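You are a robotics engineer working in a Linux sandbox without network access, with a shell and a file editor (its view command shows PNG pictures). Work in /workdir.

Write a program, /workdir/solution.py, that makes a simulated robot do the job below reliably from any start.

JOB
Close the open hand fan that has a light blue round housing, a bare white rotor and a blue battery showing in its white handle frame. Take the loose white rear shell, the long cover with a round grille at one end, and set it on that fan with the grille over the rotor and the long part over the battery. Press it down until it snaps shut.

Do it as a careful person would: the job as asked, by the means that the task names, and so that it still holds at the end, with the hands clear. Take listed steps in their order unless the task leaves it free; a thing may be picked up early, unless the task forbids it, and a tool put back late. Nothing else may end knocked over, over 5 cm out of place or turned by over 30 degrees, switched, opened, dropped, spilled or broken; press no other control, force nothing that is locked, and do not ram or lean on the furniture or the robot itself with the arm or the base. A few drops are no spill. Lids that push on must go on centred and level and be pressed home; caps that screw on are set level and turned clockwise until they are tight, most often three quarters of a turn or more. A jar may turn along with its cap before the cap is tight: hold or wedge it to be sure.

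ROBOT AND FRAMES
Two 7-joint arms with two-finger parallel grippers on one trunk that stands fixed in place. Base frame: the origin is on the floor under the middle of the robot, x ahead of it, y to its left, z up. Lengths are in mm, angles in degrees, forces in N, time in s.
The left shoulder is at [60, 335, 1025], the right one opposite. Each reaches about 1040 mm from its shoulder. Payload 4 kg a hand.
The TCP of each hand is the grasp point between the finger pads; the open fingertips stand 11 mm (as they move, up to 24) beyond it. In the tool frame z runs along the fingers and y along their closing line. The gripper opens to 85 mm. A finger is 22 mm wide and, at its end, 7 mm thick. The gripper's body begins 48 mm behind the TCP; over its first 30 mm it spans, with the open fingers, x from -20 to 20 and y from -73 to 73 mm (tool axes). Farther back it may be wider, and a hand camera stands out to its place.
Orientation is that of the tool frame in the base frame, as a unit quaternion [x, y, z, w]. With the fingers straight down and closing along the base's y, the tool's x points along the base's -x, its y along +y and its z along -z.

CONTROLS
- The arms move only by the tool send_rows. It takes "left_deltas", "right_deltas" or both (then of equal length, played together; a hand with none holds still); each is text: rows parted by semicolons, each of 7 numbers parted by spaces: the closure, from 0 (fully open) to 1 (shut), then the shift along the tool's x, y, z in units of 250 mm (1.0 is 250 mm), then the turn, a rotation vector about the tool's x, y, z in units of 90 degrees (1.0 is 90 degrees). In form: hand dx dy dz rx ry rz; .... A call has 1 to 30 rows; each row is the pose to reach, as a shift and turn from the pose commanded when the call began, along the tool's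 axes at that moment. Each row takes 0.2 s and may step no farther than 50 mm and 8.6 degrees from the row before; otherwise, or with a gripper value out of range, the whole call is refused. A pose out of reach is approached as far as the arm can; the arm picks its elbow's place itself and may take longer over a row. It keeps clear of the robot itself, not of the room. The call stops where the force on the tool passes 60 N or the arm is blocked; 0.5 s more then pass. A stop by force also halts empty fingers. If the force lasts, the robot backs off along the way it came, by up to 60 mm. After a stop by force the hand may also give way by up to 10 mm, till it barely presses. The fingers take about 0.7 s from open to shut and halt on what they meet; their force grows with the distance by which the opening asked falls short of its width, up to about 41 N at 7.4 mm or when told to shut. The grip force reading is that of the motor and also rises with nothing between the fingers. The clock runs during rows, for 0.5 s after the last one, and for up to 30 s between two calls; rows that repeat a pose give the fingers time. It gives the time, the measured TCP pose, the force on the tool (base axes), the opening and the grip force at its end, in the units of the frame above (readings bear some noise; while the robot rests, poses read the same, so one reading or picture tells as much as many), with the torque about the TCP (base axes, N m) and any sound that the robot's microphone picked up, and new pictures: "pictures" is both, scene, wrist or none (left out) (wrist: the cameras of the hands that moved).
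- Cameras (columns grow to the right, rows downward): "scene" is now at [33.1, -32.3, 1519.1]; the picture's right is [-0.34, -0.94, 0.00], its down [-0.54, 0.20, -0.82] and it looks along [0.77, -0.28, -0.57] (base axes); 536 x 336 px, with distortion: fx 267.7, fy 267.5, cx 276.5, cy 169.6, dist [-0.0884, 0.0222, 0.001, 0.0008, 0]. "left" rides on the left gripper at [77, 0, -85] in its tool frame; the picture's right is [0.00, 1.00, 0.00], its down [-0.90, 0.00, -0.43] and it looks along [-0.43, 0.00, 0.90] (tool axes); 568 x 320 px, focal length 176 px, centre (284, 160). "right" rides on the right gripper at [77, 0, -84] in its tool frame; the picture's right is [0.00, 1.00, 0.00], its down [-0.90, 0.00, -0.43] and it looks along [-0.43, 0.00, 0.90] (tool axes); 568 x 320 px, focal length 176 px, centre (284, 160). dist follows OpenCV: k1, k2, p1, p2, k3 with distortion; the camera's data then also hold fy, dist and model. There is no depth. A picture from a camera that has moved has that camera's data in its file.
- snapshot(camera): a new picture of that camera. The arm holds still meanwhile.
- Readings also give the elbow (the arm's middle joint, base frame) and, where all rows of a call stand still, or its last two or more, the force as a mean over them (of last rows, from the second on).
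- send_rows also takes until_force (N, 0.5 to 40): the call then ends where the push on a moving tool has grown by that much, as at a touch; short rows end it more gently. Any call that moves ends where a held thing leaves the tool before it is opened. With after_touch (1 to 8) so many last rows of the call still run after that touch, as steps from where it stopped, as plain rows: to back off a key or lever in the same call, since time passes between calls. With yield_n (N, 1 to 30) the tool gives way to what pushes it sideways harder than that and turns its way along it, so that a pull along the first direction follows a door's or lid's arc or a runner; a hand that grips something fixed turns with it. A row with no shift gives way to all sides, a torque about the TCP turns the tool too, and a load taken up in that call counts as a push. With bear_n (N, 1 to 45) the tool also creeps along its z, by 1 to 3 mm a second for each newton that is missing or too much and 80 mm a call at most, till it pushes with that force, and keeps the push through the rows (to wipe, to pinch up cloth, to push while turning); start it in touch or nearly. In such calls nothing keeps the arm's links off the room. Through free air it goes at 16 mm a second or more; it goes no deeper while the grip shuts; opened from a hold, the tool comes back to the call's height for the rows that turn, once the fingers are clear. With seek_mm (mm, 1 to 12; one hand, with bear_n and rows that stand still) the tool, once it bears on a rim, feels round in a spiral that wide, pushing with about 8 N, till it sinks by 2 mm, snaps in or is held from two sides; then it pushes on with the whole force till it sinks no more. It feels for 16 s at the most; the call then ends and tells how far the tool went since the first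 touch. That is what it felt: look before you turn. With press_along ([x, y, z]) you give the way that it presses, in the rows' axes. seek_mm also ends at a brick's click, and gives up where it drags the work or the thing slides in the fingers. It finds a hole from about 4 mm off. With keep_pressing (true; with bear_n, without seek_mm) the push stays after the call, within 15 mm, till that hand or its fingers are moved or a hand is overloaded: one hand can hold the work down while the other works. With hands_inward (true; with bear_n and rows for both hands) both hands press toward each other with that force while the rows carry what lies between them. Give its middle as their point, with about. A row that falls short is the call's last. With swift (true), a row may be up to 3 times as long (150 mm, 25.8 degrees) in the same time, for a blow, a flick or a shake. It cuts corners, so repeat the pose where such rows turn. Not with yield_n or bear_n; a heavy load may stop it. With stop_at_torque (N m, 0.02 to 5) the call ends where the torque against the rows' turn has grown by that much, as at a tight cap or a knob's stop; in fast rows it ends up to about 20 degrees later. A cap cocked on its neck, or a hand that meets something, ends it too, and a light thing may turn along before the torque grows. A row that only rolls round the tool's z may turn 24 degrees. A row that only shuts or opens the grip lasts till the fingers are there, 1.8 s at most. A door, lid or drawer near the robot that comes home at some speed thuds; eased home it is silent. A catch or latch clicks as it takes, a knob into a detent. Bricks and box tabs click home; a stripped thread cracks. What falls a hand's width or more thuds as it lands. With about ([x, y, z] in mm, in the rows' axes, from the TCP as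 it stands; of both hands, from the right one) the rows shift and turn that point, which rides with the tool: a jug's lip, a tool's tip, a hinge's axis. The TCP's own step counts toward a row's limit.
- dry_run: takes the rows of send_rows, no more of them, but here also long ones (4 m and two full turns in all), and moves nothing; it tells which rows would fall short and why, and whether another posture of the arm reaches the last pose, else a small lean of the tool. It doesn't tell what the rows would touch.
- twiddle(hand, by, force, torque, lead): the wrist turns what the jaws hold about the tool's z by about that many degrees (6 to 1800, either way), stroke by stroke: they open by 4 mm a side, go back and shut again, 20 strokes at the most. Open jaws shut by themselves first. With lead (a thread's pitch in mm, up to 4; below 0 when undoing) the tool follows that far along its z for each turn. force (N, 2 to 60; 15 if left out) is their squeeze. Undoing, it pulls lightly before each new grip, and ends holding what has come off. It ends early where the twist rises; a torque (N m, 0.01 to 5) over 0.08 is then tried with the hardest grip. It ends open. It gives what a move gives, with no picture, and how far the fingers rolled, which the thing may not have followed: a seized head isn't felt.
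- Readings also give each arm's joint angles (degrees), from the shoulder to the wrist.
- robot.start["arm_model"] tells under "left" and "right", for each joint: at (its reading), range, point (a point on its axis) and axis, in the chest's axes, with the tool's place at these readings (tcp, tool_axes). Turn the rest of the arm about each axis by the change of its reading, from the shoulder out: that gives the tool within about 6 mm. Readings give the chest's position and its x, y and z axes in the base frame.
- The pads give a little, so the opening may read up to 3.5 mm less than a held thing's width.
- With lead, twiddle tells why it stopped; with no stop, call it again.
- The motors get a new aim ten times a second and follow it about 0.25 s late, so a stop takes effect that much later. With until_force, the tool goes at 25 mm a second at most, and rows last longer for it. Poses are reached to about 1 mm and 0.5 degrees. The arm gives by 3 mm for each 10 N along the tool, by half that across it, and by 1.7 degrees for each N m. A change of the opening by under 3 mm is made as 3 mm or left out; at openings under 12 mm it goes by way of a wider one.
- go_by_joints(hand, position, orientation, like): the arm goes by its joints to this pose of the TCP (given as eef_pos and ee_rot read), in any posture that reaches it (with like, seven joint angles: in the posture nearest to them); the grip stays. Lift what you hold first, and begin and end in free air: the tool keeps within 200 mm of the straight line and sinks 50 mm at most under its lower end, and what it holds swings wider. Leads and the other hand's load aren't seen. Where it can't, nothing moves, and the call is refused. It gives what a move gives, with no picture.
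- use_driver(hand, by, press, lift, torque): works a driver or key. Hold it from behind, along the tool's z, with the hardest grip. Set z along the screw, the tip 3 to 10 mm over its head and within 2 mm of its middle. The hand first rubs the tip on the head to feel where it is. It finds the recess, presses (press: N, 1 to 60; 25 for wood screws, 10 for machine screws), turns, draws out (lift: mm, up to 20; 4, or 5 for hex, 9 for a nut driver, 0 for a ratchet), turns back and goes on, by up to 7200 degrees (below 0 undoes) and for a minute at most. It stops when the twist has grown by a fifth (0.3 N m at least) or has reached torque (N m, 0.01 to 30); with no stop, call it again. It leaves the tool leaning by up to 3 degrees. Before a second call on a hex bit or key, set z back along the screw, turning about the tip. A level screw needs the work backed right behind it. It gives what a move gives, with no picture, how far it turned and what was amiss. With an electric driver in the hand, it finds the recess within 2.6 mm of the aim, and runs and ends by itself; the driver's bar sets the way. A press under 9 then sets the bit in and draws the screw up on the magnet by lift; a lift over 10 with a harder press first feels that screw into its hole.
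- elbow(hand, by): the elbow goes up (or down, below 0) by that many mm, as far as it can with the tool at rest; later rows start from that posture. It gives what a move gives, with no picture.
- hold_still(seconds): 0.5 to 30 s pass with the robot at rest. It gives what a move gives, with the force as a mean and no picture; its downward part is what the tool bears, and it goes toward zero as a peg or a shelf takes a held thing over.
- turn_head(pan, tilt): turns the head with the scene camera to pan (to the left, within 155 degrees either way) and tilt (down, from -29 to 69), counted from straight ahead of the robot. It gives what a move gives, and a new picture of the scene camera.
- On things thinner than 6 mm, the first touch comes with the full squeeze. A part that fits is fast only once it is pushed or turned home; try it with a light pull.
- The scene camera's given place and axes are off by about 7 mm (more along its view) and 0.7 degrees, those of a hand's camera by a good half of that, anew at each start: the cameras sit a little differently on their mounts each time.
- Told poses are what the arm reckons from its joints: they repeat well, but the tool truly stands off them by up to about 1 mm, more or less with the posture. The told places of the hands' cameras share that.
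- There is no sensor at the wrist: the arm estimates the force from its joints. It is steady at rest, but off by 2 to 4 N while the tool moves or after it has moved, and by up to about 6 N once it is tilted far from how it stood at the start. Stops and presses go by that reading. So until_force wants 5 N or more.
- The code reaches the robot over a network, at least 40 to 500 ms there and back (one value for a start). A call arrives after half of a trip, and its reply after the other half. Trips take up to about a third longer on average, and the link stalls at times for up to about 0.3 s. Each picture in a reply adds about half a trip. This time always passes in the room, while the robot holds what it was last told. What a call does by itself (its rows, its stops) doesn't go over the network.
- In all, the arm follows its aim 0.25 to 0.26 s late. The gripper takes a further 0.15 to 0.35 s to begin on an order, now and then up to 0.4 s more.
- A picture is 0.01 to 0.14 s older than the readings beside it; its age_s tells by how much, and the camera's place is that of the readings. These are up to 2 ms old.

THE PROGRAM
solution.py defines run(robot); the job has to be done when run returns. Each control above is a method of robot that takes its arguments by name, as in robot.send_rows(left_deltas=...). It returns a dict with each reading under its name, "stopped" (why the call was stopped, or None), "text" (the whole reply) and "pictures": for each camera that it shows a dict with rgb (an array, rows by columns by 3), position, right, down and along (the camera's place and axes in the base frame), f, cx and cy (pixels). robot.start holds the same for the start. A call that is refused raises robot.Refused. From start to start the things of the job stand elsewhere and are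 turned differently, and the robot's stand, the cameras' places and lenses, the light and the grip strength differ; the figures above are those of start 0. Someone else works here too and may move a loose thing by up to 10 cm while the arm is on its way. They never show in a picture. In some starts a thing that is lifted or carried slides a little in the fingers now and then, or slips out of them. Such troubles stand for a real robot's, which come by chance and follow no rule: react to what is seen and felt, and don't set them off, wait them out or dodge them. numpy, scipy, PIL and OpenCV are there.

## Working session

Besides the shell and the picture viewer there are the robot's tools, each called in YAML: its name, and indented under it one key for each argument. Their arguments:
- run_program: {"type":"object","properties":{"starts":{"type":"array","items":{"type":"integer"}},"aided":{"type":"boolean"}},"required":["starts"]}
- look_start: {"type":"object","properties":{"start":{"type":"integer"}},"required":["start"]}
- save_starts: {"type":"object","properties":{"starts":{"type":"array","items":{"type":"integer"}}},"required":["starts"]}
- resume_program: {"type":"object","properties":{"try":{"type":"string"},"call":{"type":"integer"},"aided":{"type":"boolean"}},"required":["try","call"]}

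Start 0 reads:
t: 0.0
left_eef_pos: [416.9, 193.3, 1077.3]
left_ee_rot: [0.0, 1.0, 0.001, -0.001]
left_contact_force: [0.0, 0.0, 0.0]
left_moment: [0.0, 0.0, 0.0]
left_opening: 85.2
left_grip_force: 0.1
left_joint angles: [-2.5, 12.0, -29.1, 88.8, 5.9, 80.8, 153.0]
left_elbow: [143.8, 340.2, 1436.9]
right_eef_pos: [484.7, -245.6, 1036.0]
right_ee_rot: [0.0, 1.0, 0.0, 0.0]
right_contact_force: [0.0, 0.0, 0.0]
right_moment: [0.0, 0.0, 0.0]
right_opening: 85.2
right_grip_force: 0.1
right_joint angles: [-30.2, 33.2, -69.9, 85.4, 31.2, 83.1, 139.7]
right_elbow: [250.1, -452.0, 1380.3]
chest position: [-0.1, -0.1, 1024.9]
chest axes: [[1.0, -0.0002, 0.0], [0.0002, 1.0, 0.0], [0.0, 0.0, 1.0]]
head pan, tilt: [-19.9, 34.9]
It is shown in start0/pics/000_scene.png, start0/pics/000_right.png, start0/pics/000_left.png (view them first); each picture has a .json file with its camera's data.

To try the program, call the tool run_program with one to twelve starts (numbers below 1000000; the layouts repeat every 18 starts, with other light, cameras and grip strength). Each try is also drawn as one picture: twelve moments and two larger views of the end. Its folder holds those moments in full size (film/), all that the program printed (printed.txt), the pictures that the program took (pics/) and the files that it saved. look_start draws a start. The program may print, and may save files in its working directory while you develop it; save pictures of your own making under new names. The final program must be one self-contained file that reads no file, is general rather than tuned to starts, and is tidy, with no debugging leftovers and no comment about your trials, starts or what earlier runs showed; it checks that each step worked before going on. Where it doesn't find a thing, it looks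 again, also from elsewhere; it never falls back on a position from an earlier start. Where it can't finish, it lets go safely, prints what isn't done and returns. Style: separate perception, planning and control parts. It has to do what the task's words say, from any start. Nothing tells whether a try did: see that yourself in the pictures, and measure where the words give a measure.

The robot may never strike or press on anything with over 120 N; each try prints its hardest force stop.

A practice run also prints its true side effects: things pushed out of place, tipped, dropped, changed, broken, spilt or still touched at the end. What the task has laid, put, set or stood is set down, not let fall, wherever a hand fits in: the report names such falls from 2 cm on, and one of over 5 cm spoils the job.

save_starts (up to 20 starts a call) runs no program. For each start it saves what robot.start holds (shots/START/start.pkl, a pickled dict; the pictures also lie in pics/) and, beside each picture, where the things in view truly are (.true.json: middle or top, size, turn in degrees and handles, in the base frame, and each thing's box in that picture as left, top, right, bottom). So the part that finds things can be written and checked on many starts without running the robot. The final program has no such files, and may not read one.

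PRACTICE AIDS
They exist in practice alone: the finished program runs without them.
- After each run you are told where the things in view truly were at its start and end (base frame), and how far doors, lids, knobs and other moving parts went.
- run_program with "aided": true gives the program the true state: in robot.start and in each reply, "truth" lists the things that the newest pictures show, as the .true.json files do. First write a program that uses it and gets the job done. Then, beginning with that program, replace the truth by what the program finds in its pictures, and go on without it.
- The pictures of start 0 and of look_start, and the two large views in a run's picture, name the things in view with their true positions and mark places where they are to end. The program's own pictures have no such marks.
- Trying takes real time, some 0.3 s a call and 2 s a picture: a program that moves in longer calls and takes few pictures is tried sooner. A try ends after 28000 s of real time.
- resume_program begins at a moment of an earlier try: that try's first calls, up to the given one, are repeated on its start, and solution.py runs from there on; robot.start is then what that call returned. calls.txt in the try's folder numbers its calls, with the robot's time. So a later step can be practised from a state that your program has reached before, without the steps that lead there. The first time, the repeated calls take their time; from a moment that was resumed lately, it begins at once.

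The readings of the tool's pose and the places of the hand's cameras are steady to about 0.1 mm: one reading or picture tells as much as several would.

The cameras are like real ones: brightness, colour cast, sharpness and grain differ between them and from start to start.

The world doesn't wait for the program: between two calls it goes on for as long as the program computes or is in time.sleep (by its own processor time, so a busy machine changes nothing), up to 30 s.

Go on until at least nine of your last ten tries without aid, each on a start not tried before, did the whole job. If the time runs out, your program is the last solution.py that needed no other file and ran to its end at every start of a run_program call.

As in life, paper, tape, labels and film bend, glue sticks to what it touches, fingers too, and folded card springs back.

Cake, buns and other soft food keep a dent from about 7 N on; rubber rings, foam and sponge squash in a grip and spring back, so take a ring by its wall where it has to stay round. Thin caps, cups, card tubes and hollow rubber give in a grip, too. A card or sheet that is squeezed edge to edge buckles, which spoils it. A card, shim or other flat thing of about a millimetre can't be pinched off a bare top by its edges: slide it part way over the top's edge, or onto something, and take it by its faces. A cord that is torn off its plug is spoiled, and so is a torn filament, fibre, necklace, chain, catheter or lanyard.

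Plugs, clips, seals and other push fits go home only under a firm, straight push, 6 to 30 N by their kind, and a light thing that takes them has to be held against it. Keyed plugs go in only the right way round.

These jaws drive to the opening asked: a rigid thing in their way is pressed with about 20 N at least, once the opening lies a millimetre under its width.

```bash
cd /workdir && ls -laR . | head -50 && cat start0/pics/*.json && nproc && python3 -c "import cv2, scipy, numpy; print(cv2.__version__, scipy.__version__, numpy.__version__)"
```

```text
.:
total 16
drwxr-xr-x  4 agent agent 4096 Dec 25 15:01 .
drwxr-xr-x 22 root  root  4096 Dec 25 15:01 ..
drwxr-xr-x  2 agent agent 4096 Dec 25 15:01 pics
drwxr-xr-x  3 agent agent 4096 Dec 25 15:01 start0

./pics:
total 8
drwxr-xr-x 2 agent agent 4096 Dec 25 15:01 .
drwxr-xr-x 4 agent agent 4096 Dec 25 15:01 ..

./start0:
total 12
drwxr-xr-x 3 agent agent 4096 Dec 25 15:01 .
drwxr-xr-x 4 agent agent 4096 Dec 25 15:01 ..
drwxr-xr-x 2 agent agent 4096 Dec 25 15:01 pics

./start0/pics:
total 716
drwxr-xr-x 2 agent agent   4096 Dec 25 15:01 .
drwxr-xr-x 3 agent agent   4096 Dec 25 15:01 ..
-rw-r--r-- 1 agent agent    193 Jan  1  1970 000_left.json
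-rw-r--r-- 1 agent agent 244100 Jan  1  1970 000_left.png
-rw-r--r-- 1 agent agent    195 Jan  1  1970 000_right.json
-rw-r--r-- 1 agent agent 248677 Jan  1  1970 000_right.png
-rw-r--r-- 1 agent agent    271 Jan  1  1970 000_scene.json
-rw-r--r-- 1 agent agent 216355 Jan  1  1970 000_scene.png
{"position": [339.5, 194.0, 1161.3], "right": [0.0009, 1.0, -0.0003], "down": [0.9033, -0.0008, 0.429], "along": [0.429, -0.0006, -0.9033], "f": 176.2, "cx": 284.0, "cy": 160.0, "age_s": 0.112}{"position": [407.2, -247.7, 1120.6], "right": [0.0006, 1.0, -0.0015], "down": [0.9023, 0.0001, 0.4312], "along": [0.4312, -0.0015, -0.9023], "f": 176.2, "cx": 284.0, "cy": 160.0, "age_s": 0.115}{"position": [33.1, -32.3, 1519.1], "right": [-0.3412, -0.94, 0.0], "down": [-0.5385, 0.1955, -0.8197], "along": [0.7705, -0.2797, -0.5729], "f": 267.7, "cx": 276.5, "cy": 169.6, "fy": 267.5, "dist": [-0.0884, 0.0222, 0.001, 0.0008, 0], "model": "radial", "age_s": 0.093}2
4.12.0 1.16.1 2.3.5
```

View /workdir/start0/pics/000_scene.png

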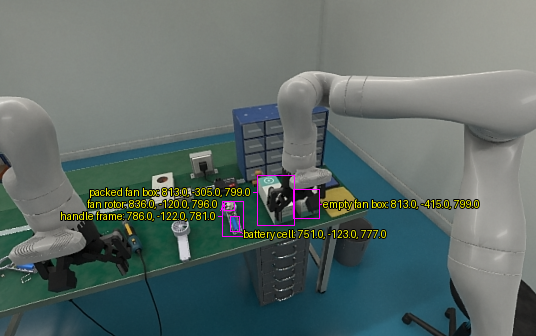

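View /workdir/start0/pics/000_right.png

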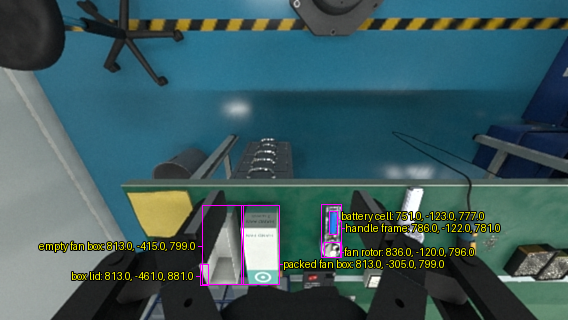

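View /workdir/start0/pics/000_left.png

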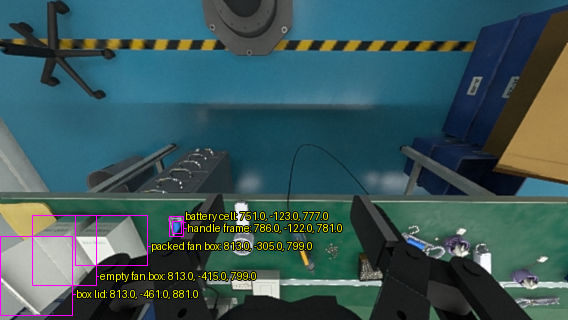

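save_starts:
  starts: [0,1,2,3,4,5,6,7,8,9,10,11,12,13,14,15,16,17]

```text
shots/0: start.pkl, pics/000_scene.true.json, pics/000_right.true.json, pics/000_left.true.json
shots/1: start.pkl, pics/000_scene.true.json, pics/000_right.true.json, pics/000_left.true.json
shots/2: start.pkl, pics/000_scene.true.json, pics/000_right.true.json, pics/000_left.true.json
shots/3: start.pkl, pics/000_scene.true.json, pics/000_right.true.json, pics/000_left.true.json
shots/4: start.pkl, pics/000_scene.true.json, pics/000_right.true.json, pics/000_left.true.json
shots/5: start.pkl, pics/000_scene.true.json, pics/000_right.true.json, pics/000_left.true.json
shots/6: start.pkl, pics/000_scene.true.json, pics/000_right.true.json, pics/000_left.true.json
shots/7: start.pkl, pics/000_scene.true.json, pics/000_right.true.json, pics/000_left.true.json
shots/8: start.pkl, pics/000_scene.true.json, pics/000_right.true.json, pics/000_left.true.json
shots/9: start.pkl, pics/000_scene.true.json, pics/000_right.true.json, pics/000_left.true.json
shots/10: start.pkl, pics/000_scene.true.json, pics/000_right.true.json, pics/000_left.true.json
shots/11: start.pkl, pics/000_scene.true.json, pics/000_right.true.json, pics/000_left.true.json
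shots/12: start.pkl, pics/000_scene.true.json, pics/000_right.true.json, pics/000_left.true.json
shots/13: start.pkl, pics/000_scene.true.json, pics/000_right.true.json, pics/000_left.true.json
shots/14: start.pkl, pics/000_scene.true.json, pics/000_right.true.json, pics/000_left.true.json
shots/15: start.pkl, pics/000_scene.true.json, pics/000_right.true.json, pics/000_left.true.json
shots/16: start.pkl, pics/000_scene.true.json, pics/000_right.true.json, pics/000_left.true.json
shots/17: start.pkl, pics/000_scene.true.json, pics/000_right.true.json, pics/000_left.true.json
```

```bash
cd /workdir && ls shots/0 shots/0/pics; cat shots/0/pics/*.true.json; python3 -c "
import pickle
d=pickle.load(open('shots/0/start.pkl','rb'))
for k,v in d.items():
    if k=='pictures':
        for c,p in v.items(): print(c,{a:(b if a!='rgb' else b.shape) for a,b in p.items()})
    else: print(k,repr(v))
"
```

```text
shots/0:
pics
start.pkl

shots/0/pics:
000_left.json
000_left.png
000_left.true.json
000_right.json
000_right.png
000_right.true.json
000_scene.json
000_scene.png
000_scene.true.json
{"time_s": 0.0, "things": [{"name": "handle frame", "centre": [786.0, -122.0, 781.0], "size": [54.0, 157.0, 21.0], "yaw": -88.0, "tilt": 7, "foot_top_z": [760.0, 801.0], "box": [169, 216, 183, 236]}, {"name": "battery cell", "centre": [751.0, -123.0, 777.0], "size": [18.0, 65.0, 18.0], "yaw": -88.0, "tilt": 7, "foot_top_z": [764.0, 790.0], "box": [172, 221, 181, 233]}, {"name": "packed fan box", "centre": [813.0, -305.0, 799.0], "size": [78.0, 205.0, 78.0], "yaw": -90.0, "tilt": 0, "foot_top_z": [760.0, 838.0], "box": [75, 215, 147, 265]}, {"name": "box lid", "centre": [813.0, -461.0, 881.0], "moves": "turns", "axis": [1.0, 0.0, 0.0], "pivot": [813.0, -454.0, 837.0], "now": 100.0, "shut_open":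 [0.0, 170.0], "box": [0, 236, 72, 315]}, {"name": "fan rotor", "centre": [836.0, -120.0, 796.0], "moves": "turns", "axis": [-0.13, 0.0, 0.99], "pivot": [836.0, -120.0, 793.0], "now": 0.0, "shut_open": [0.0, 360.0]}, {"name": "empty fan box", "centre": [813.0, -415.0, 799.0], "size": [78.0, 205.0, 78.0], "yaw": -90.0, "tilt": 0, "foot_top_z": [760.0, 838.0], "box": [32, 215, 96, 285]}]}{"time_s": 0.0, "things": [{"name": "handle frame", "centre": [786.0, -122.0, 781.0], "size": [54.0, 157.0, 21.0], "yaw": -88.0, "tilt": 7, "foot_top_z": [760.0, 801.0], "box": [321, 204, 341, 257]}, {"name": "battery cell", "centre": [751.0, -123.0, 777.0], "size": [18.0, 65.0, 18.0], "yaw": -88.0, "tilt": 7, "foot_top_z": [764.0, 790.0], "box": [329, 211, 337, 234]}, {"name": "packed fan box", "centre": [813.0, -305.0, 799.0], "size": [78.0, 205.0, 78.0], "yaw": -90.0, "tilt": 0, "foot_top_z": [760.0, 838.0], "box": [241, 205, 279, 284]}, {"name": "box lid", "centre": [813.0, -461.0, 881.0], "moves": "turns", "axis": [1.0, 0.0, 0.0], "pivot": [813.0, -454.0, 837.0], "now": 100.0, "shut_open": [0.0, 170.0], "box": [200, 264, 208, 285]}, {"name": "fan rotor", "centre": [836.0, -120.0, 796.0], "moves": "turns", "axis": [-0.13, 0.0, 0.99], "pivot": [836.0, -120.0, 793.0], "now": 0.0, "shut_open": [0.0, 360.0], "box": [324, 242, 340, 257]}, {"name": "empty fan box", "centre": [813.0, -415.0, 799.0], "size": [78.0, 205.0, 78.0], "yaw": -90.0, "tilt": 0, "foot_top_z": [760.0, 838.0], "box": [202, 205, 243, 284]}]}{"time_s": 0.0, "things": [{"name": "handle frame", "centre": [786.0, -122.0, 781.0], "size": [54.0, 157.0, 21.0], "yaw": -88.0, "tilt": 7, "foot_top_z": [760.0, 801.0], "box": [222, 201, 243, 236]}, {"name": "battery cell", "centre": [751.0, -123.0, 777.0], "size": [18.0, 65.0, 18.0],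 "yaw": -88.0, "tilt": 7, "foot_top_z": [764.0, 790.0], "box": [230, 216, 239, 231]}, {"name": "packed fan box", "centre": [813.0, -305.0, 799.0], "size": [78.0, 205.0, 78.0], "yaw": -90.0, "tilt": 0, "foot_top_z": [760.0, 838.0], "box": [257, 175, 294, 225]}, {"name": "box lid", "centre": [813.0, -461.0, 881.0], "moves": "turns", "axis": [1.0, 0.0, 0.0], "pivot": [813.0, -454.0, 837.0], "now": 100.0, "shut_open": [0.0, 170.0]}, {"name": "fan rotor", "centre": [836.0, -120.0, 796.0], "moves": "turns", "axis": [-0.13, 0.0, 0.99], "pivot": [836.0, -120.0, 793.0], "now": 0.0, "shut_open": [0.0, 360.0], "box": [224, 201, 234, 210]}, {"name": "empty fan box", "centre": [813.0, -415.0, 799.0], "size": [78.0, 205.0, 78.0], "yaw": -90.0, "tilt": 0, "foot_top_z": [760.0, 838.0], "box": [293, 189, 319, 218]}]}stopped None
text 't: 0.0\nleft_eef_pos: [416.9, 193.3, 1077.3]\nleft_ee_rot: [0.0, 1.0, 0.001, -0.001]\nleft_contact_force: [0.0, 0.0, 0.0]\nleft_moment: [0.0, 0.0, 0.0]\nleft_opening: 85.2\nleft_grip_force: 0.1\nleft_joint angles: [-2.5, 12.0, -29.1, 88.8, 5.9, 80.8, 153.0]\nleft_elbow: [143.8, 340.2, 1436.9]\nright_eef_pos: [484.7, -245.6, 1036.0]\nright_ee_rot: [0.0, 1.0, 0.0, 0.0]\nright_contact_force: [0.0, 0.0, 0.0]\nright_moment: [0.0, 0.0, 0.0]\nright_opening: 85.2\nright_grip_force: 0.1\nright_joint angles: [-30.2, 33.2, -69.9, 85.4, 31.2, 83.1, 139.7]\nright_elbow: [250.1, -452.0, 1380.3]\nchest position: [-0.1, -0.1, 1024.9]\nchest axes: [[1.0, -0.0002, 0.0], [0.0002, 1.0, 0.0], [0.0, 0.0, 1.0]]\nhead pan, tilt: [-19.9, 34.9]'
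t 0.0
left_eef_pos [416.9, 193.3, 1077.3]
left_ee_rot [0.0, 1.0, 0.001, -0.001]
left_contact_force [0.0, 0.0, 0.0]
left_moment [0.0, 0.0, 0.0]
left_opening 85.2
left_grip_force 0.1
left_joint angles [-2.5, 12.0, -29.1, 88.8, 5.9, 80.8, 153.0]
left_elbow [143.8, 340.2, 1436.9]
right_eef_pos [484.7, -245.6, 1036.0]
right_ee_rot [0.0, 1.0, 0.0, 0.0]
right_contact_force [0.0, 0.0, 0.0]
right_moment [0.0, 0.0, 0.0]
right_opening 85.2
right_grip_force 0.1
right_joint angles [-30.2, 33.2, -69.9, 85.4, 31.2, 83.1, 139.7]
right_elbow [250.1, -452.0, 1380.3]
chest position [-0.1, -0.1, 1024.9]
chest axes [[1.0, -0.0002, 0.0], [0.0002, 1.0, 0.0], [0.0, 0.0, 1.0]]
head pan, tilt [-19.9, 34.9]
scene {'position': array([  33.1,  -32.3, 1519.1]), 'right': array([-0.3412, -0.94  ,  0.    ]), 'down': array([-0.5385,  0.1955, -0.8197]), 'along': array([ 0.7705, -0.2797, -0.5729]), 'f': 267.7, 'cx': 276.5, 'cy': 169.6, 'fy': 267.5, 'dist': array([-0.0884,  0.0222,  0.001 ,  0.0008,  0.    ]), 'model': 'radial', 'age_s': 0.093, 'rgb': (336, 536, 3)}
right {'position': array([ 407.2, -247.7, 1120.6]), 'right': array([ 6.0e-04,  1.0e+00, -1.5e-03]), 'down': array([9.023e-01, 1.000e-04, 4.312e-01]), 'along': array([ 0.4312, -0.0015, -0.9023]), 'f': 176.2, 'cx': 284.0, 'cy': 160.0, 'age_s': 0.115, 'rgb': (320, 568, 3)}
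left {'position': array([ 339.5,  194. , 1161.3]), 'right': array([ 9.e-04,  1.e+00, -3.e-04]), 'down': array([ 9.033e-01, -8.000e-04,  4.290e-01]), 'along': array([ 4.290e-01, -6.000e-04, -9.033e-01]), 'f': 176.2, 'cx': 284.0, 'cy': 160.0, 'age_s': 0.112, 'rgb': (320, 568, 3)}
arm_model {'left': {'at': [-2.54, 12.0, -29.11, 88.85, 5.87, 80.83, 153.03], 'range': [[-175.0, 175.0], [-126.0, 126.0], [-175.0, 175.0], [2.0, 145.0], [-175.0, 175.0], [-117.0, 117.0], [-175.0, 175.0]], 'point': [[60.0, 330.0, -128.4], [59.8, 335.4, 0.0], [103.2, 343.7, 205.8], [144.1, 339.9, 412.2], [324.6, 240.9, 379.1], [417.7, 193.3, 361.9], [417.2, 193.3, 194.5]], 'axis': [[0.0, 0.0, -1.0], [-0.0443, 0.999, 0.0], [0.2077, 0.0092, 0.9781], [0.4366, 0.8939, -0.1012], [0.8793, -0.4478, -0.162], [0.4538, 0.8911, -0.0003], [-0.0025, 0.001, -1.0]], 'slides': [False, False, False, False, False, False, False], 'tcp': [416.8, 193.4, 52.4], 'tool_axes': [[-1.0, 0.0002, 0.0025], [0.0002, 1.0, 0.001], [-0.0025, 0.001, -1.0]]}, 'right': {'at': [-30.24, 33.23, -69.87, 85.39, 31.23, 83.07, 139.73], 'range': [[-175.0, 175.0], [-126.0, 126.0], [-175.0, 175.0], [2.0, 145.0], [-175.0, 175.0], [-117.0, 117.0], [-175.0, 175.0]], 'point': [[60.0, -330.0, -128.4], [57.3, -334.6, 0.0], [153.7, -398.2, 176.0], [250.1, -451.9, 355.2], [404.7, -313.7, 333.3], [484.8, -245.6, 320.5], [484.7, -245.5, 153.1]], 'axis': [[0.0, 0.0, 1.0], [0.5036, 0.8639, 0.0], [-0.4734, 0.276, -0.8365], [-0.5051, 0.6929, 0.5145], [-0.7573, -0.6418, 0.1208], [-0.6465, 0.7629, -0.0002], [-0.0001, 0.0003, 1.0]], 'slides': [False, False, False, False, False, False, False], 'tcp': [484.7, -245.5, 11.0], 'tool_axes': [[-1.0, -0.0002, -0.0001], [-0.0002, 1.0, -0.0003], [0.0001, -0.0003, -1.0]]}}
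```

look_start:
  start: 1

```text
t: 0.0
left_eef_pos: [506.6, 196.7, 1041.3]
left_ee_rot: [0.001, 1.0, 0.0, 0.0]
left_contact_force: [0.0, 0.0, 0.0]
left_moment: [0.0, 0.0, 0.0]
left_opening: 85.1
left_grip_force: 0.1
left_joint angles: [-6.3, 26.3, -36.4, 78.7, 15.4, 80.0, 150.2]
left_elbow: [240.8, 356.9, 1403.8]
right_eef_pos: [490.7, -233.9, 995.2]
right_ee_rot: [0.001, 1.0, 0.0, 0.001]
right_contact_force: [0.0, 0.0, 0.0]
right_moment: [0.0, 0.0, 0.0]
right_opening: 85.1
right_grip_force: 0.0
right_joint angles: [-24.4, 32.2, -59.4, 89.3, 28.4, 74.8, 141.3]
right_elbow: [256.0, -428.9, 1384.0]
chest position: [-0.1, 0.0, 1024.9]
chest axes: [[1.0, -0.0002, 0.0], [0.0002, 1.0, 0.0], [0.0, 0.0, 1.0]]
head pan, tilt: [-16.5, 57.0]
pictures: runs/002_start1/pics/000_scene.png, runs/002_start1/pics/000_right.png, runs/002_start1/pics/000_left.png
```

```bash
cd /workdir && mkdir -p dev && python3 -c "
import json,glob,pickle,numpy as np,cv2
ims=[]
for s in range(18):
    th={}
    for c in ['scene','left','right']:
        for t in json.load(open(f'shots/{s}/pics/000_{c}.true.json'))['things']: th[t['name']]=t
    d=pickle.load(open(f'shots/{s}/start.pkl','rb'))
    print(s,d['head pan, tilt'] if 'head pan, tilt' in d else [k for k in d if 'head' in k], d['left_eef_pos'],d['right_eef_pos'], d['pictures']['scene']['position'])
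    for n,t in th.items(): print('   ',n,t['centre'],t.get('size'),t.get('yaw'),t.get('tilt'),t.get('foot_top_z'))
    ims.append(d['pictures']['scene']['rgb'])
for k in range(3):
    im=np.vstack([np.hstack(ims[k*6+i*2:k*6+i*2+2]) for i in range(3)])
    cv2.imwrite(f'dev/scenes{k}.png',cv2.resize(im[:,:,::-1],None,fx=1.5,fy=1.5,interpolation=cv2.INTER_CUBIC))
"
```

```text
0 [-19.9, 34.9] [416.9, 193.3, 1077.3] [484.7, -245.6, 1036.0] [  33.1  -32.3 1519.1]
    handle frame [786.0, -122.0, 781.0] [54.0, 157.0, 21.0] -88.0 7 [760.0, 801.0]
    battery cell [751.0, -123.0, 777.0] [18.0, 65.0, 18.0] -88.0 7 [764.0, 790.0]
    packed fan box [813.0, -305.0, 799.0] [78.0, 205.0, 78.0] -90.0 0 [760.0, 838.0]
    box lid [813.0, -461.0, 881.0] None None None None
    fan rotor [836.0, -120.0, 796.0] None None None None
    empty fan box [813.0, -415.0, 799.0] [78.0, 205.0, 78.0] -90.0 0 [760.0, 838.0]
1 [-16.5, 57.0] [506.6, 196.7, 1041.3] [490.7, -233.9, 995.2] [  15.4  -21.1 1486.1]
    handle frame [786.0, -72.0, 781.0] [54.0, 157.0, 21.0] -88.0 7 [760.0, 801.0]
    box lid [775.0, -364.0, 881.0] None None None None
    packed fan box [775.0, -208.0, 799.0] [78.0, 205.0, 78.0] -90.0 0 [760.0, 838.0]
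    rear shell [733.0, 120.0, 779.0] [62.0, 160.0, 48.0] -90.0 6 [746.0, 811.0]
    empty fan box [775.0, -318.0, 799.0] [78.0, 205.0, 78.0] -90.0 0 [760.0, 838.0]
    battery cell [751.0, -73.0, 777.0] [18.0, 65.0, 18.0] -88.0 7 [764.0, 790.0]
    driver lever [831.0, 303.0, 802.0] None None None None
    electric screwdriver [822.0, 300.0, 778.0] [36.0, 36.0, 203.0] -71.0 90 [760.0, 796.0]
    fan rotor [836.0, -70.0, 796.0] None None None None
    wiping cloth [741.0, -513.0, 763.0] None None None None
    open hand fan [838.0, -70.0, 776.0] [59.0, 59.0, 26.0] -88.0 7 [760.0, 793.0]
2 [8.3, 51.1] [486.9, 241.3, 1065.7] [516.7, -169.0, 1029.0] [  24.2   11.7 1494.1]
    handle frame [786.0, -72.0, 781.0] [54.0, 157.0, 21.0] -88.0 7 [760.0, 801.0]
    battery cell [751.0, -73.0, 777.0] [18.0, 65.0, 18.0] -88.0 7 [764.0, 790.0]
    packed fan box [810.0, -255.0, 799.0] [78.0, 205.0, 78.0] -90.0 0 [760.0, 838.0]
    rear shell [733.0, 120.0, 779.0] [62.0, 160.0, 48.0] -90.0 6 [746.0, 811.0]
    fan rotor [836.0, -70.0, 796.0] None None None None
    box lid [810.0, -411.0, 881.0] None None None None
    open hand fan [838.0, -70.0, 776.0] [59.0, 59.0, 26.0] -88.0 7 [760.0, 793.0]
    empty fan box [810.0, -365.0, 799.0] [78.0, 205.0, 78.0] -90.0 0 [760.0, 838.0]
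    driver lever [831.0, 303.0, 802.0] None None None None
    electric screwdriver [822.0, 300.0, 778.0] [36.0, 36.0, 203.0] -71.0 90 [760.0, 796.0]
3 [21.3, 40.0] [487.4, 240.4, 1017.0] [425.7, -172.8, 1071.4] [  29.    33.  1510.8]
    handle frame [786.0, -22.0, 781.0] [54.0, 157.0, 21.0] -88.0 7 [760.0, 801.0]
    rear shell [733.0, 170.0, 779.0] [62.0, 160.0, 48.0] -90.0 6 [746.0, 811.0]
    box lid [746.0, -361.0, 881.0] None None None None
    driver lever [831.0, 353.0, 802.0] None None None None
    packed fan box [746.0, -205.0, 799.0] [78.0, 205.0, 78.0] -90.0 0 [760.0, 838.0]
    electric screwdriver [822.0, 350.0, 778.0] [36.0, 36.0, 203.0] -71.0 90 [760.0, 796.0]
    battery cell [751.0, -23.0, 777.0] [18.0, 65.0, 18.0] -88.0 7 [764.0, 790.0]
    empty fan box [746.0, -315.0, 799.0] [78.0, 205.0, 78.0] -90.0 0 [760.0, 838.0]
4 [19.1, 45.4] [502.8, 204.2, 1050.6] [420.4, -186.2, 1075.5] [  26.    28.4 1502.6]
    handle frame [786.0, -72.0, 781.0] [54.0, 157.0, 21.0] -88.0 7 [760.0, 801.0]
    rear shell [733.0, 120.0, 779.0] [62.0, 160.0, 48.0] -90.0 6 [746.0, 811.0]
    driver lever [831.0, 303.0, 802.0] None None None None
    electric screwdriver [822.0, 300.0, 778.0] [36.0, 36.0, 203.0] -71.0 90 [760.0, 796.0]
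5 [-9.8, 52.2] [425.5, 174.1, 1059.8] [419.5, -189.6, 1075.2] [  22.8  -13.5 1492.6]
    handle frame [786.0, -72.0, 781.0] [54.0, 157.0, 21.0] -88.0 7 [760.0, 801.0]
    rear shell [733.0, 120.0, 779.0] [62.0, 160.0, 48.0] -90.0 6 [746.0, 811.0]
    box lid [775.0, -365.0, 881.0] None None None None
6 [-17.1, 39.9] [475.8, 262.7, 1007.1] [423.3, -180.4, 1070.9] [  31.3  -26.9 1511. ]
    handle frame [786.0, -72.0, 781.0] [54.0, 157.0, 21.0] -88.0 7 [760.0, 801.0]
    rear shell [733.0, 120.0, 779.0] [62.0, 160.0, 48.0] -90.0 6 [746.0, 811.0]
    driver lever [831.0, 303.0, 802.0] None None None None
    electric screwdriver [822.0, 300.0, 778.0] [36.0, 36.0, 203.0] -71.0 90 [760.0, 796.0]
7 [-0.3, 52.0] [486.0, 243.5, 1073.8] [510.4, -185.6, 1035.9] [ 2.4200e+01 -3.0000e-01  1.4929e+03]
    handle frame [786.0, -22.0, 781.0] [54.0, 157.0, 21.0] -88.0 7 [760.0, 801.0]
    box lid [775.0, -313.0, 881.0] None None None None
    packed fan box [775.0, -157.0, 799.0] [78.0, 205.0, 78.0] -90.0 0 [760.0, 838.0]
    empty fan box [775.0, -267.0, 799.0] [78.0, 205.0, 78.0] -90.0 0 [760.0, 838.0]
    battery cell [751.0, -23.0, 777.0] [18.0, 65.0, 18.0] -88.0 7 [764.0, 790.0]
    rear shell [733.0, 170.0, 779.0] [62.0, 160.0, 48.0] -90.0 6 [746.0, 811.0]
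    fan rotor [836.0, -20.0, 796.0] None None None None
8 [-20.5, 56.4] [469.0, 274.0, 1042.3] [431.7, -157.7, 1073.6] [  14.3  -26.4 1486.8]
    handle frame [786.0, -72.0, 781.0] [54.0, 157.0, 21.0] -88.0 7 [760.0, 801.0]
    rear shell [733.0, 120.0, 779.0] [62.0, 160.0, 48.0] -90.0 6 [746.0, 811.0]
    driver lever [831.0, 303.0, 802.0] None None None None
    electric screwdriver [822.0, 300.0, 778.0] [36.0, 36.0, 203.0] -71.0 90 [760.0, 796.0]
    packed fan box [775.0, -217.0, 799.0] [78.0, 205.0, 78.0] -90.0 0 [760.0, 838.0]
    battery cell [751.0, -73.0, 777.0] [18.0, 65.0, 18.0] -88.0 7 [764.0, 790.0]
    box lid [775.0, -373.0, 881.0] None None None None
9 [-7.9, 47.2] [514.4, 288.0, 1010.8] [449.0, -98.4, 1053.7] [  28.2  -11.6 1499.8]
    handle frame [786.0, -22.0, 781.0] [54.0, 157.0, 21.0] -88.0 7 [760.0, 801.0]
    rear shell [733.0, 170.0, 779.0] [62.0, 160.0, 48.0] -90.0 6 [746.0, 811.0]
    driver lever [831.0, 353.0, 802.0] None None None None
    electric screwdriver [822.0, 350.0, 778.0] [36.0, 36.0, 203.0] -71.0 90 [760.0, 796.0]
    packed fan box [741.0, -205.0, 799.0] [78.0, 205.0, 78.0] -90.0 0 [760.0, 838.0]
    battery cell [751.0, -23.0, 777.0] [18.0, 65.0, 18.0] -88.0 7 [764.0, 790.0]
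    box lid [741.0, -361.0, 881.0] None None None None
    empty fan box [741.0, -315.0, 799.0] [78.0, 205.0, 78.0] -90.0 0 [760.0, 838.0]
10 [12.6, 33.4] [501.3, 210.4, 984.8] [489.2, -236.8, 1071.3] [  37.5   20.9 1521.6]
    handle frame [786.0, -72.0, 781.0] [54.0, 157.0, 21.0] -88.0 7 [760.0, 801.0]
    rear shell [733.0, 120.0, 779.0] [62.0, 160.0, 48.0] -90.0 6 [746.0, 811.0]
    box lid [727.0, -411.0, 881.0] None None None None
    packed fan box [727.0, -255.0, 799.0] [78.0, 205.0, 78.0] -90.0 0 [760.0, 838.0]
    driver lever [831.0, 303.0, 802.0] None None None None
    electric screwdriver [822.0, 300.0, 778.0] [36.0, 36.0, 203.0] -71.0 90 [760.0, 796.0]
    empty fan box [727.0, -365.0, 799.0] [78.0, 205.0, 78.0] -90.0 0 [760.0, 838.0]
    battery cell [751.0, -73.0, 777.0] [18.0, 65.0, 18.0] -88.0 7 [764.0, 790.0]
11 [-20.8, 43.2] [512.4, 181.6, 1044.9] [565.9, -303.8, 987.1] [  26.8  -31.5 1505.8]
    handle frame [786.0, -122.0, 781.0] [54.0, 157.0, 21.0] -88.0 7 [760.0, 801.0]
    box lid [775.0, -431.0, 881.0] None None None None
    packed fan box [775.0, -275.0, 799.0] [78.0, 205.0, 78.0] -90.0 0 [760.0, 838.0]
    empty fan box [775.0, -385.0, 799.0] [78.0, 205.0, 78.0] -90.0 0 [760.0, 838.0]
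    battery cell [751.0, -123.0, 777.0] [18.0, 65.0, 18.0] -88.0 7 [764.0, 790.0]
    rear shell [733.0, 70.0, 779.0] [62.0, 160.0, 48.0] -90.0 6 [746.0, 811.0]
    fan rotor [836.0, -120.0, 796.0] None None None None
    wiping cloth [741.0, -562.0, 763.0] None None None None
    open hand fan [838.0, -120.0, 776.0] [59.0, 59.0, 26.0] -88.0 7 [760.0, 793.0]
    driver lever [831.0, 253.0, 802.0] None None None None
    electric screwdriver [822.0, 250.0, 778.0] [36.0, 36.0, 203.0] -71.0 90 [760.0, 796.0]
    rubber stamp [935.0, -255.0, 798.0] [58.0, 31.0, 76.0] -90.0 0 [760.0, 835.0]
12 [9.7, 45.0] [431.6, 158.8, 1054.7] [428.9, -166.7, 1090.5] [  29.8   14.7 1503. ]
    handle frame [736.0, -122.0, 781.0] [54.0, 157.0, 21.0] -88.0 7 [760.0, 801.0]
    rear shell [683.0, 70.0, 779.0] [62.0, 160.0, 48.0] -90.0 6 [746.0, 811.0]
    packed fan box [682.0, -305.0, 799.0] [78.0, 205.0, 78.0] -90.0 0 [760.0, 838.0]
    battery cell [701.0, -123.0, 777.0] [18.0, 65.0, 18.0] -88.0 7 [764.0, 790.0]
    box lid [682.0, -461.0, 881.0] None None None None
    driver lever [781.0, 253.0, 802.0] None None None None
    electric screwdriver [772.0, 250.0, 778.0] [36.0, 36.0, 203.0] -71.0 90 [760.0, 796.0]
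13 [-11.9, 36.6] [469.3, 273.9, 1059.5] [428.9, -166.3, 1065.8] [  35.7  -19.4 1516.3]
    handle frame [786.0, -72.0, 781.0] [54.0, 157.0, 21.0] -88.0 7 [760.0, 801.0]
    rear shell [733.0, 120.0, 779.0] [62.0, 160.0, 48.0] -90.0 6 [746.0, 811.0]
    box lid [775.0, -358.0, 881.0] None None None None
    packed fan box [775.0, -202.0, 799.0] [78.0, 205.0, 78.0] -90.0 0 [760.0, 838.0]
    battery cell [751.0, -73.0, 777.0] [18.0, 65.0, 18.0] -88.0 7 [764.0, 790.0]
    driver lever [831.0, 303.0, 802.0] None None None None
    electric screwdriver [822.0, 300.0, 778.0] [36.0, 36.0, 203.0] -71.0 90 [760.0, 796.0]
14 [17.3, 34.1] [469.5, 272.6, 1061.2] [438.3, -140.4, 1087.6] [  35.1   28.3 1520.5]
    handle frame [786.0, -22.0, 781.0] [54.0, 157.0, 21.0] -88.0 7 [760.0, 801.0]
    rear shell [733.0, 170.0, 779.0] [62.0, 160.0, 48.0] -90.0 6 [746.0, 811.0]
    packed fan box [742.0, -205.0, 799.0] [78.0, 205.0, 78.0] -90.0 0 [760.0, 838.0]
    box lid [742.0, -361.0, 881.0] None None None None
15 [12.9, 44.3] [488.9, 236.7, 1027.7] [499.6, -213.6, 1020.7] [  29.6   19.6 1504.2]
    handle frame [786.0, -72.0, 781.0] [54.0, 157.0, 21.0] -88.0 7 [760.0, 801.0]
    box lid [775.0, -374.0, 881.0] None None None None
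    packed fan box [775.0, -218.0, 799.0] [78.0, 205.0, 78.0] -90.0 0 [760.0, 838.0]
    rear shell [733.0, 120.0, 779.0] [62.0, 160.0, 48.0] -90.0 6 [746.0, 811.0]
    battery cell [751.0, -73.0, 777.0] [18.0, 65.0, 18.0] -88.0 7 [764.0, 790.0]
    empty fan box [775.0, -328.0, 799.0] [78.0, 205.0, 78.0] -90.0 0 [760.0, 838.0]
    driver lever [831.0, 303.0, 802.0] None None None None
    electric screwdriver [822.0, 300.0, 778.0] [36.0, 36.0, 203.0] -71.0 90 [760.0, 796.0]
    fan rotor [836.0, -70.0, 796.0] None None None None
    open hand fan [838.0, -70.0, 776.0] [59.0, 59.0, 26.0] -88.0 7 [760.0, 793.0]
16 [-3.9, 44.3] [510.9, 185.1, 1001.5] [492.2, -230.9, 1050.3] [  31.5   -6.  1504.1]
    handle frame [786.0, -72.0, 781.0] [54.0, 157.0, 21.0] -88.0 7 [760.0, 801.0]
    rear shell [733.0, 120.0, 779.0] [62.0, 160.0, 48.0] -90.0 6 [746.0, 811.0]
    box lid [724.0, -411.0, 881.0] None None None None
    packed fan box [724.0, -255.0, 799.0] [78.0, 205.0, 78.0] -90.0 0 [760.0, 838.0]
    empty fan box [724.0, -365.0, 799.0] [78.0, 205.0, 78.0] -90.0 0 [760.0, 838.0]
    driver lever [831.0, 303.0, 802.0] None None None None
    electric screwdriver [822.0, 300.0, 778.0] [36.0, 36.0, 203.0] -71.0 90 [760.0, 796.0]
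    battery cell [751.0, -73.0, 777.0] [18.0, 65.0, 18.0] -88.0 7 [764.0, 790.0]
17 [-6.8, 35.5] [502.3, 207.1, 999.7] [512.3, -183.1, 997.2] [  37.7  -11.1 1518.1]
    handle frame [786.0, -72.0, 781.0] [54.0, 157.0, 21.0] -88.0 7 [760.0, 801.0]
    packed fan box [724.0, -255.0, 799.0] [78.0, 205.0, 78.0] -90.0 0 [760.0, 838.0]
    box lid [724.0, -411.0, 881.0] None None None None
    rear shell [733.0, 120.0, 779.0] [62.0, 160.0, 48.0] -90.0 6 [746.0, 811.0]
    battery cell [751.0, -73.0, 777.0] [18.0, 65.0, 18.0] -88.0 7 [764.0, 790.0]
    empty fan box [724.0, -365.0, 799.0] [78.0, 205.0, 78.0] -90.0 0 [760.0, 838.0]
    driver lever [831.0, 303.0, 802.0] None None None None
    fan rotor [836.0, -70.0, 796.0] None None None None
    electric screwdriver [822.0, 300.0, 778.0] [36.0, 36.0, 203.0] -71.0 90 [760.0, 796.0]
    open hand fan [838.0, -70.0, 776.0] [59.0, 59.0, 26.0] -88.0 7 [760.0, 793.0]
    rubber stamp [884.0, -235.0, 798.0] [58.0, 31.0, 76.0] -90.0 0 [760.0, 835.0]
```

View /workdir/dev/scenes0.png

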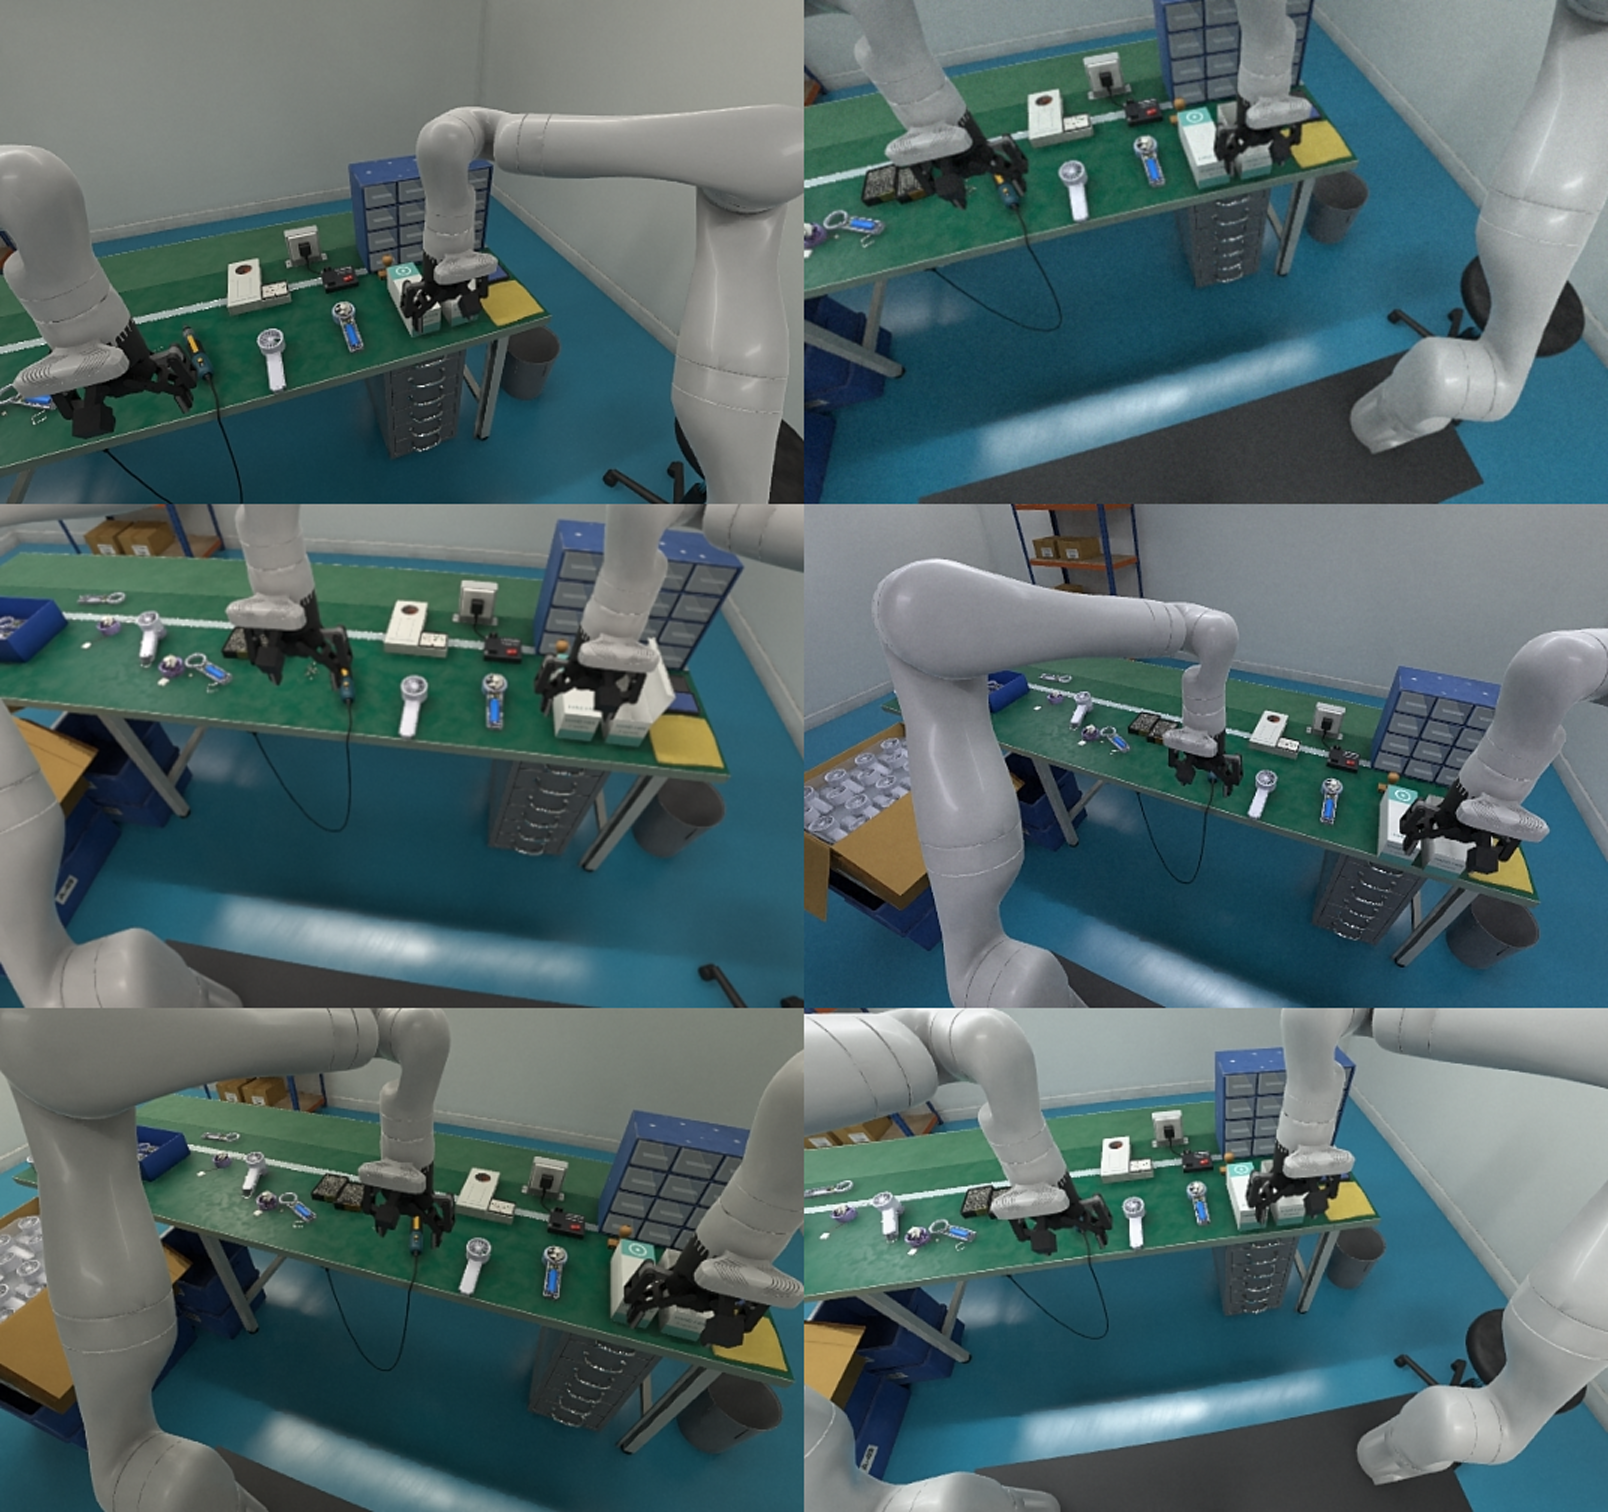

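```bash
cd /workdir && cat > dev/lib.py <<'EOF'
import numpy as np, pickle
from scipy.spatial.transform import Rotation as Rot

def pose_of(r, hand):
    return np.array(r[hand+'_eef_pos'], float), Rot.from_quat(r[hand+'_ee_rot'])

def down(yaw=0.0, pitch=0.0, roll=0.0):
    return Rot.from_euler('z', yaw, degrees=True)*Rot.from_euler('y', pitch, degrees=True)*Rot.from_euler('x', roll, degrees=True)*Rot.from_quat([0,1,0,0])

class Arm:
    def __init__(s, robot, hand):
        s.robot, s.hand, s.last, s.grip = robot, hand, robot.start, 0.0
    def pose(s): return pose_of(s.last, s.hand)
    def rows(s, p, R, step=40., ang=7.5, n=None):
        p0,R0 = s.pose()
        d = R0.inv().apply(np.array(p)-p0); rv=(R0.inv()*R).as_rotvec(degrees=True)
        n = n or max(1,int(np.ceil(max(np.linalg.norm(d)/step, np.linalg.norm(rv)/ang))))
        return [[s.grip,*(d*k/n/250),*(rv*k/n/90)] for k in range(1,n+1)]
    def send(s, rows, **kw):
        txt='; '.join(' '.join('%.5f'%v for v in r) for r in rows)
        s.last=s.robot.send_rows(**{s.hand+'_deltas':txt},**kw)
        return s.last
    def move(s,p,R,step=40.,ang=7.5,hold=1,**kw):
        for _ in range(4):
            rows=s.rows(p,R,step,ang)
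            if len(rows)+hold<=30: return s.send(rows+[rows[-1]]*hold,**kw)
            s.send(rows[:28])
def cam_pose(target, dist, R):
    """TCP so that the camera looks at target from dist."""
    along=R.apply([-0.43,0,0.903]); c=np.array(target)-dist*along
    return c-R.apply([77,0,-85])
EOF
cat > dev/explore1.py <<'EOF'
def run(robot):
    L=Arm(robot,'left'); Rr=Arm(robot,'right')
    shots=[]
    th={t['name']:t for t in robot.start['truth']}
    fan=np.array(th['handle frame']['centre']); shell=np.array(th['rear shell']['centre'])
    def shot(a,tag,p,R):
        r=a.move(p,R,hold=2,pictures='wrist')
        print(tag,r['stopped'],np.round(p,1),r[a.hand+'_eef_pos'],r[a.hand+'_joint angles'])
        shots.append((tag,r['pictures'][a.hand],r.get('truth')))
    p,R=Rr.pose(); Rr.move([400,-400,1080],R)
    for name,c in (('shell',shell),('fan',fan)):
        for yaw,pitch,z in ((0,0,900),(0,0,850),(0,25,880),(0,-25,850),(-45,0,850),(-90,0,850),(-90,-30,850),(-90,-45,835),(-90,0,880),(45,0,850),(90,0,850),(90,-30,850),(45,0,900),(0,0,900)):
            R=down(yaw,pitch)
            al=R.apply([-0.43,0,0.903]); off=R.apply([77,0,-85])
            dist=(z+off[2]-c[2])/-al[2]
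            shot(L,f'{name}_{yaw}_{pitch}_{z}',cam_pose(c,dist,R),R)
    pickle.dump(shots,open('shots.pkl','wb'))
EOF
cat dev/lib.py dev/explore1.py > solution.py
```

```text
(no output)
```

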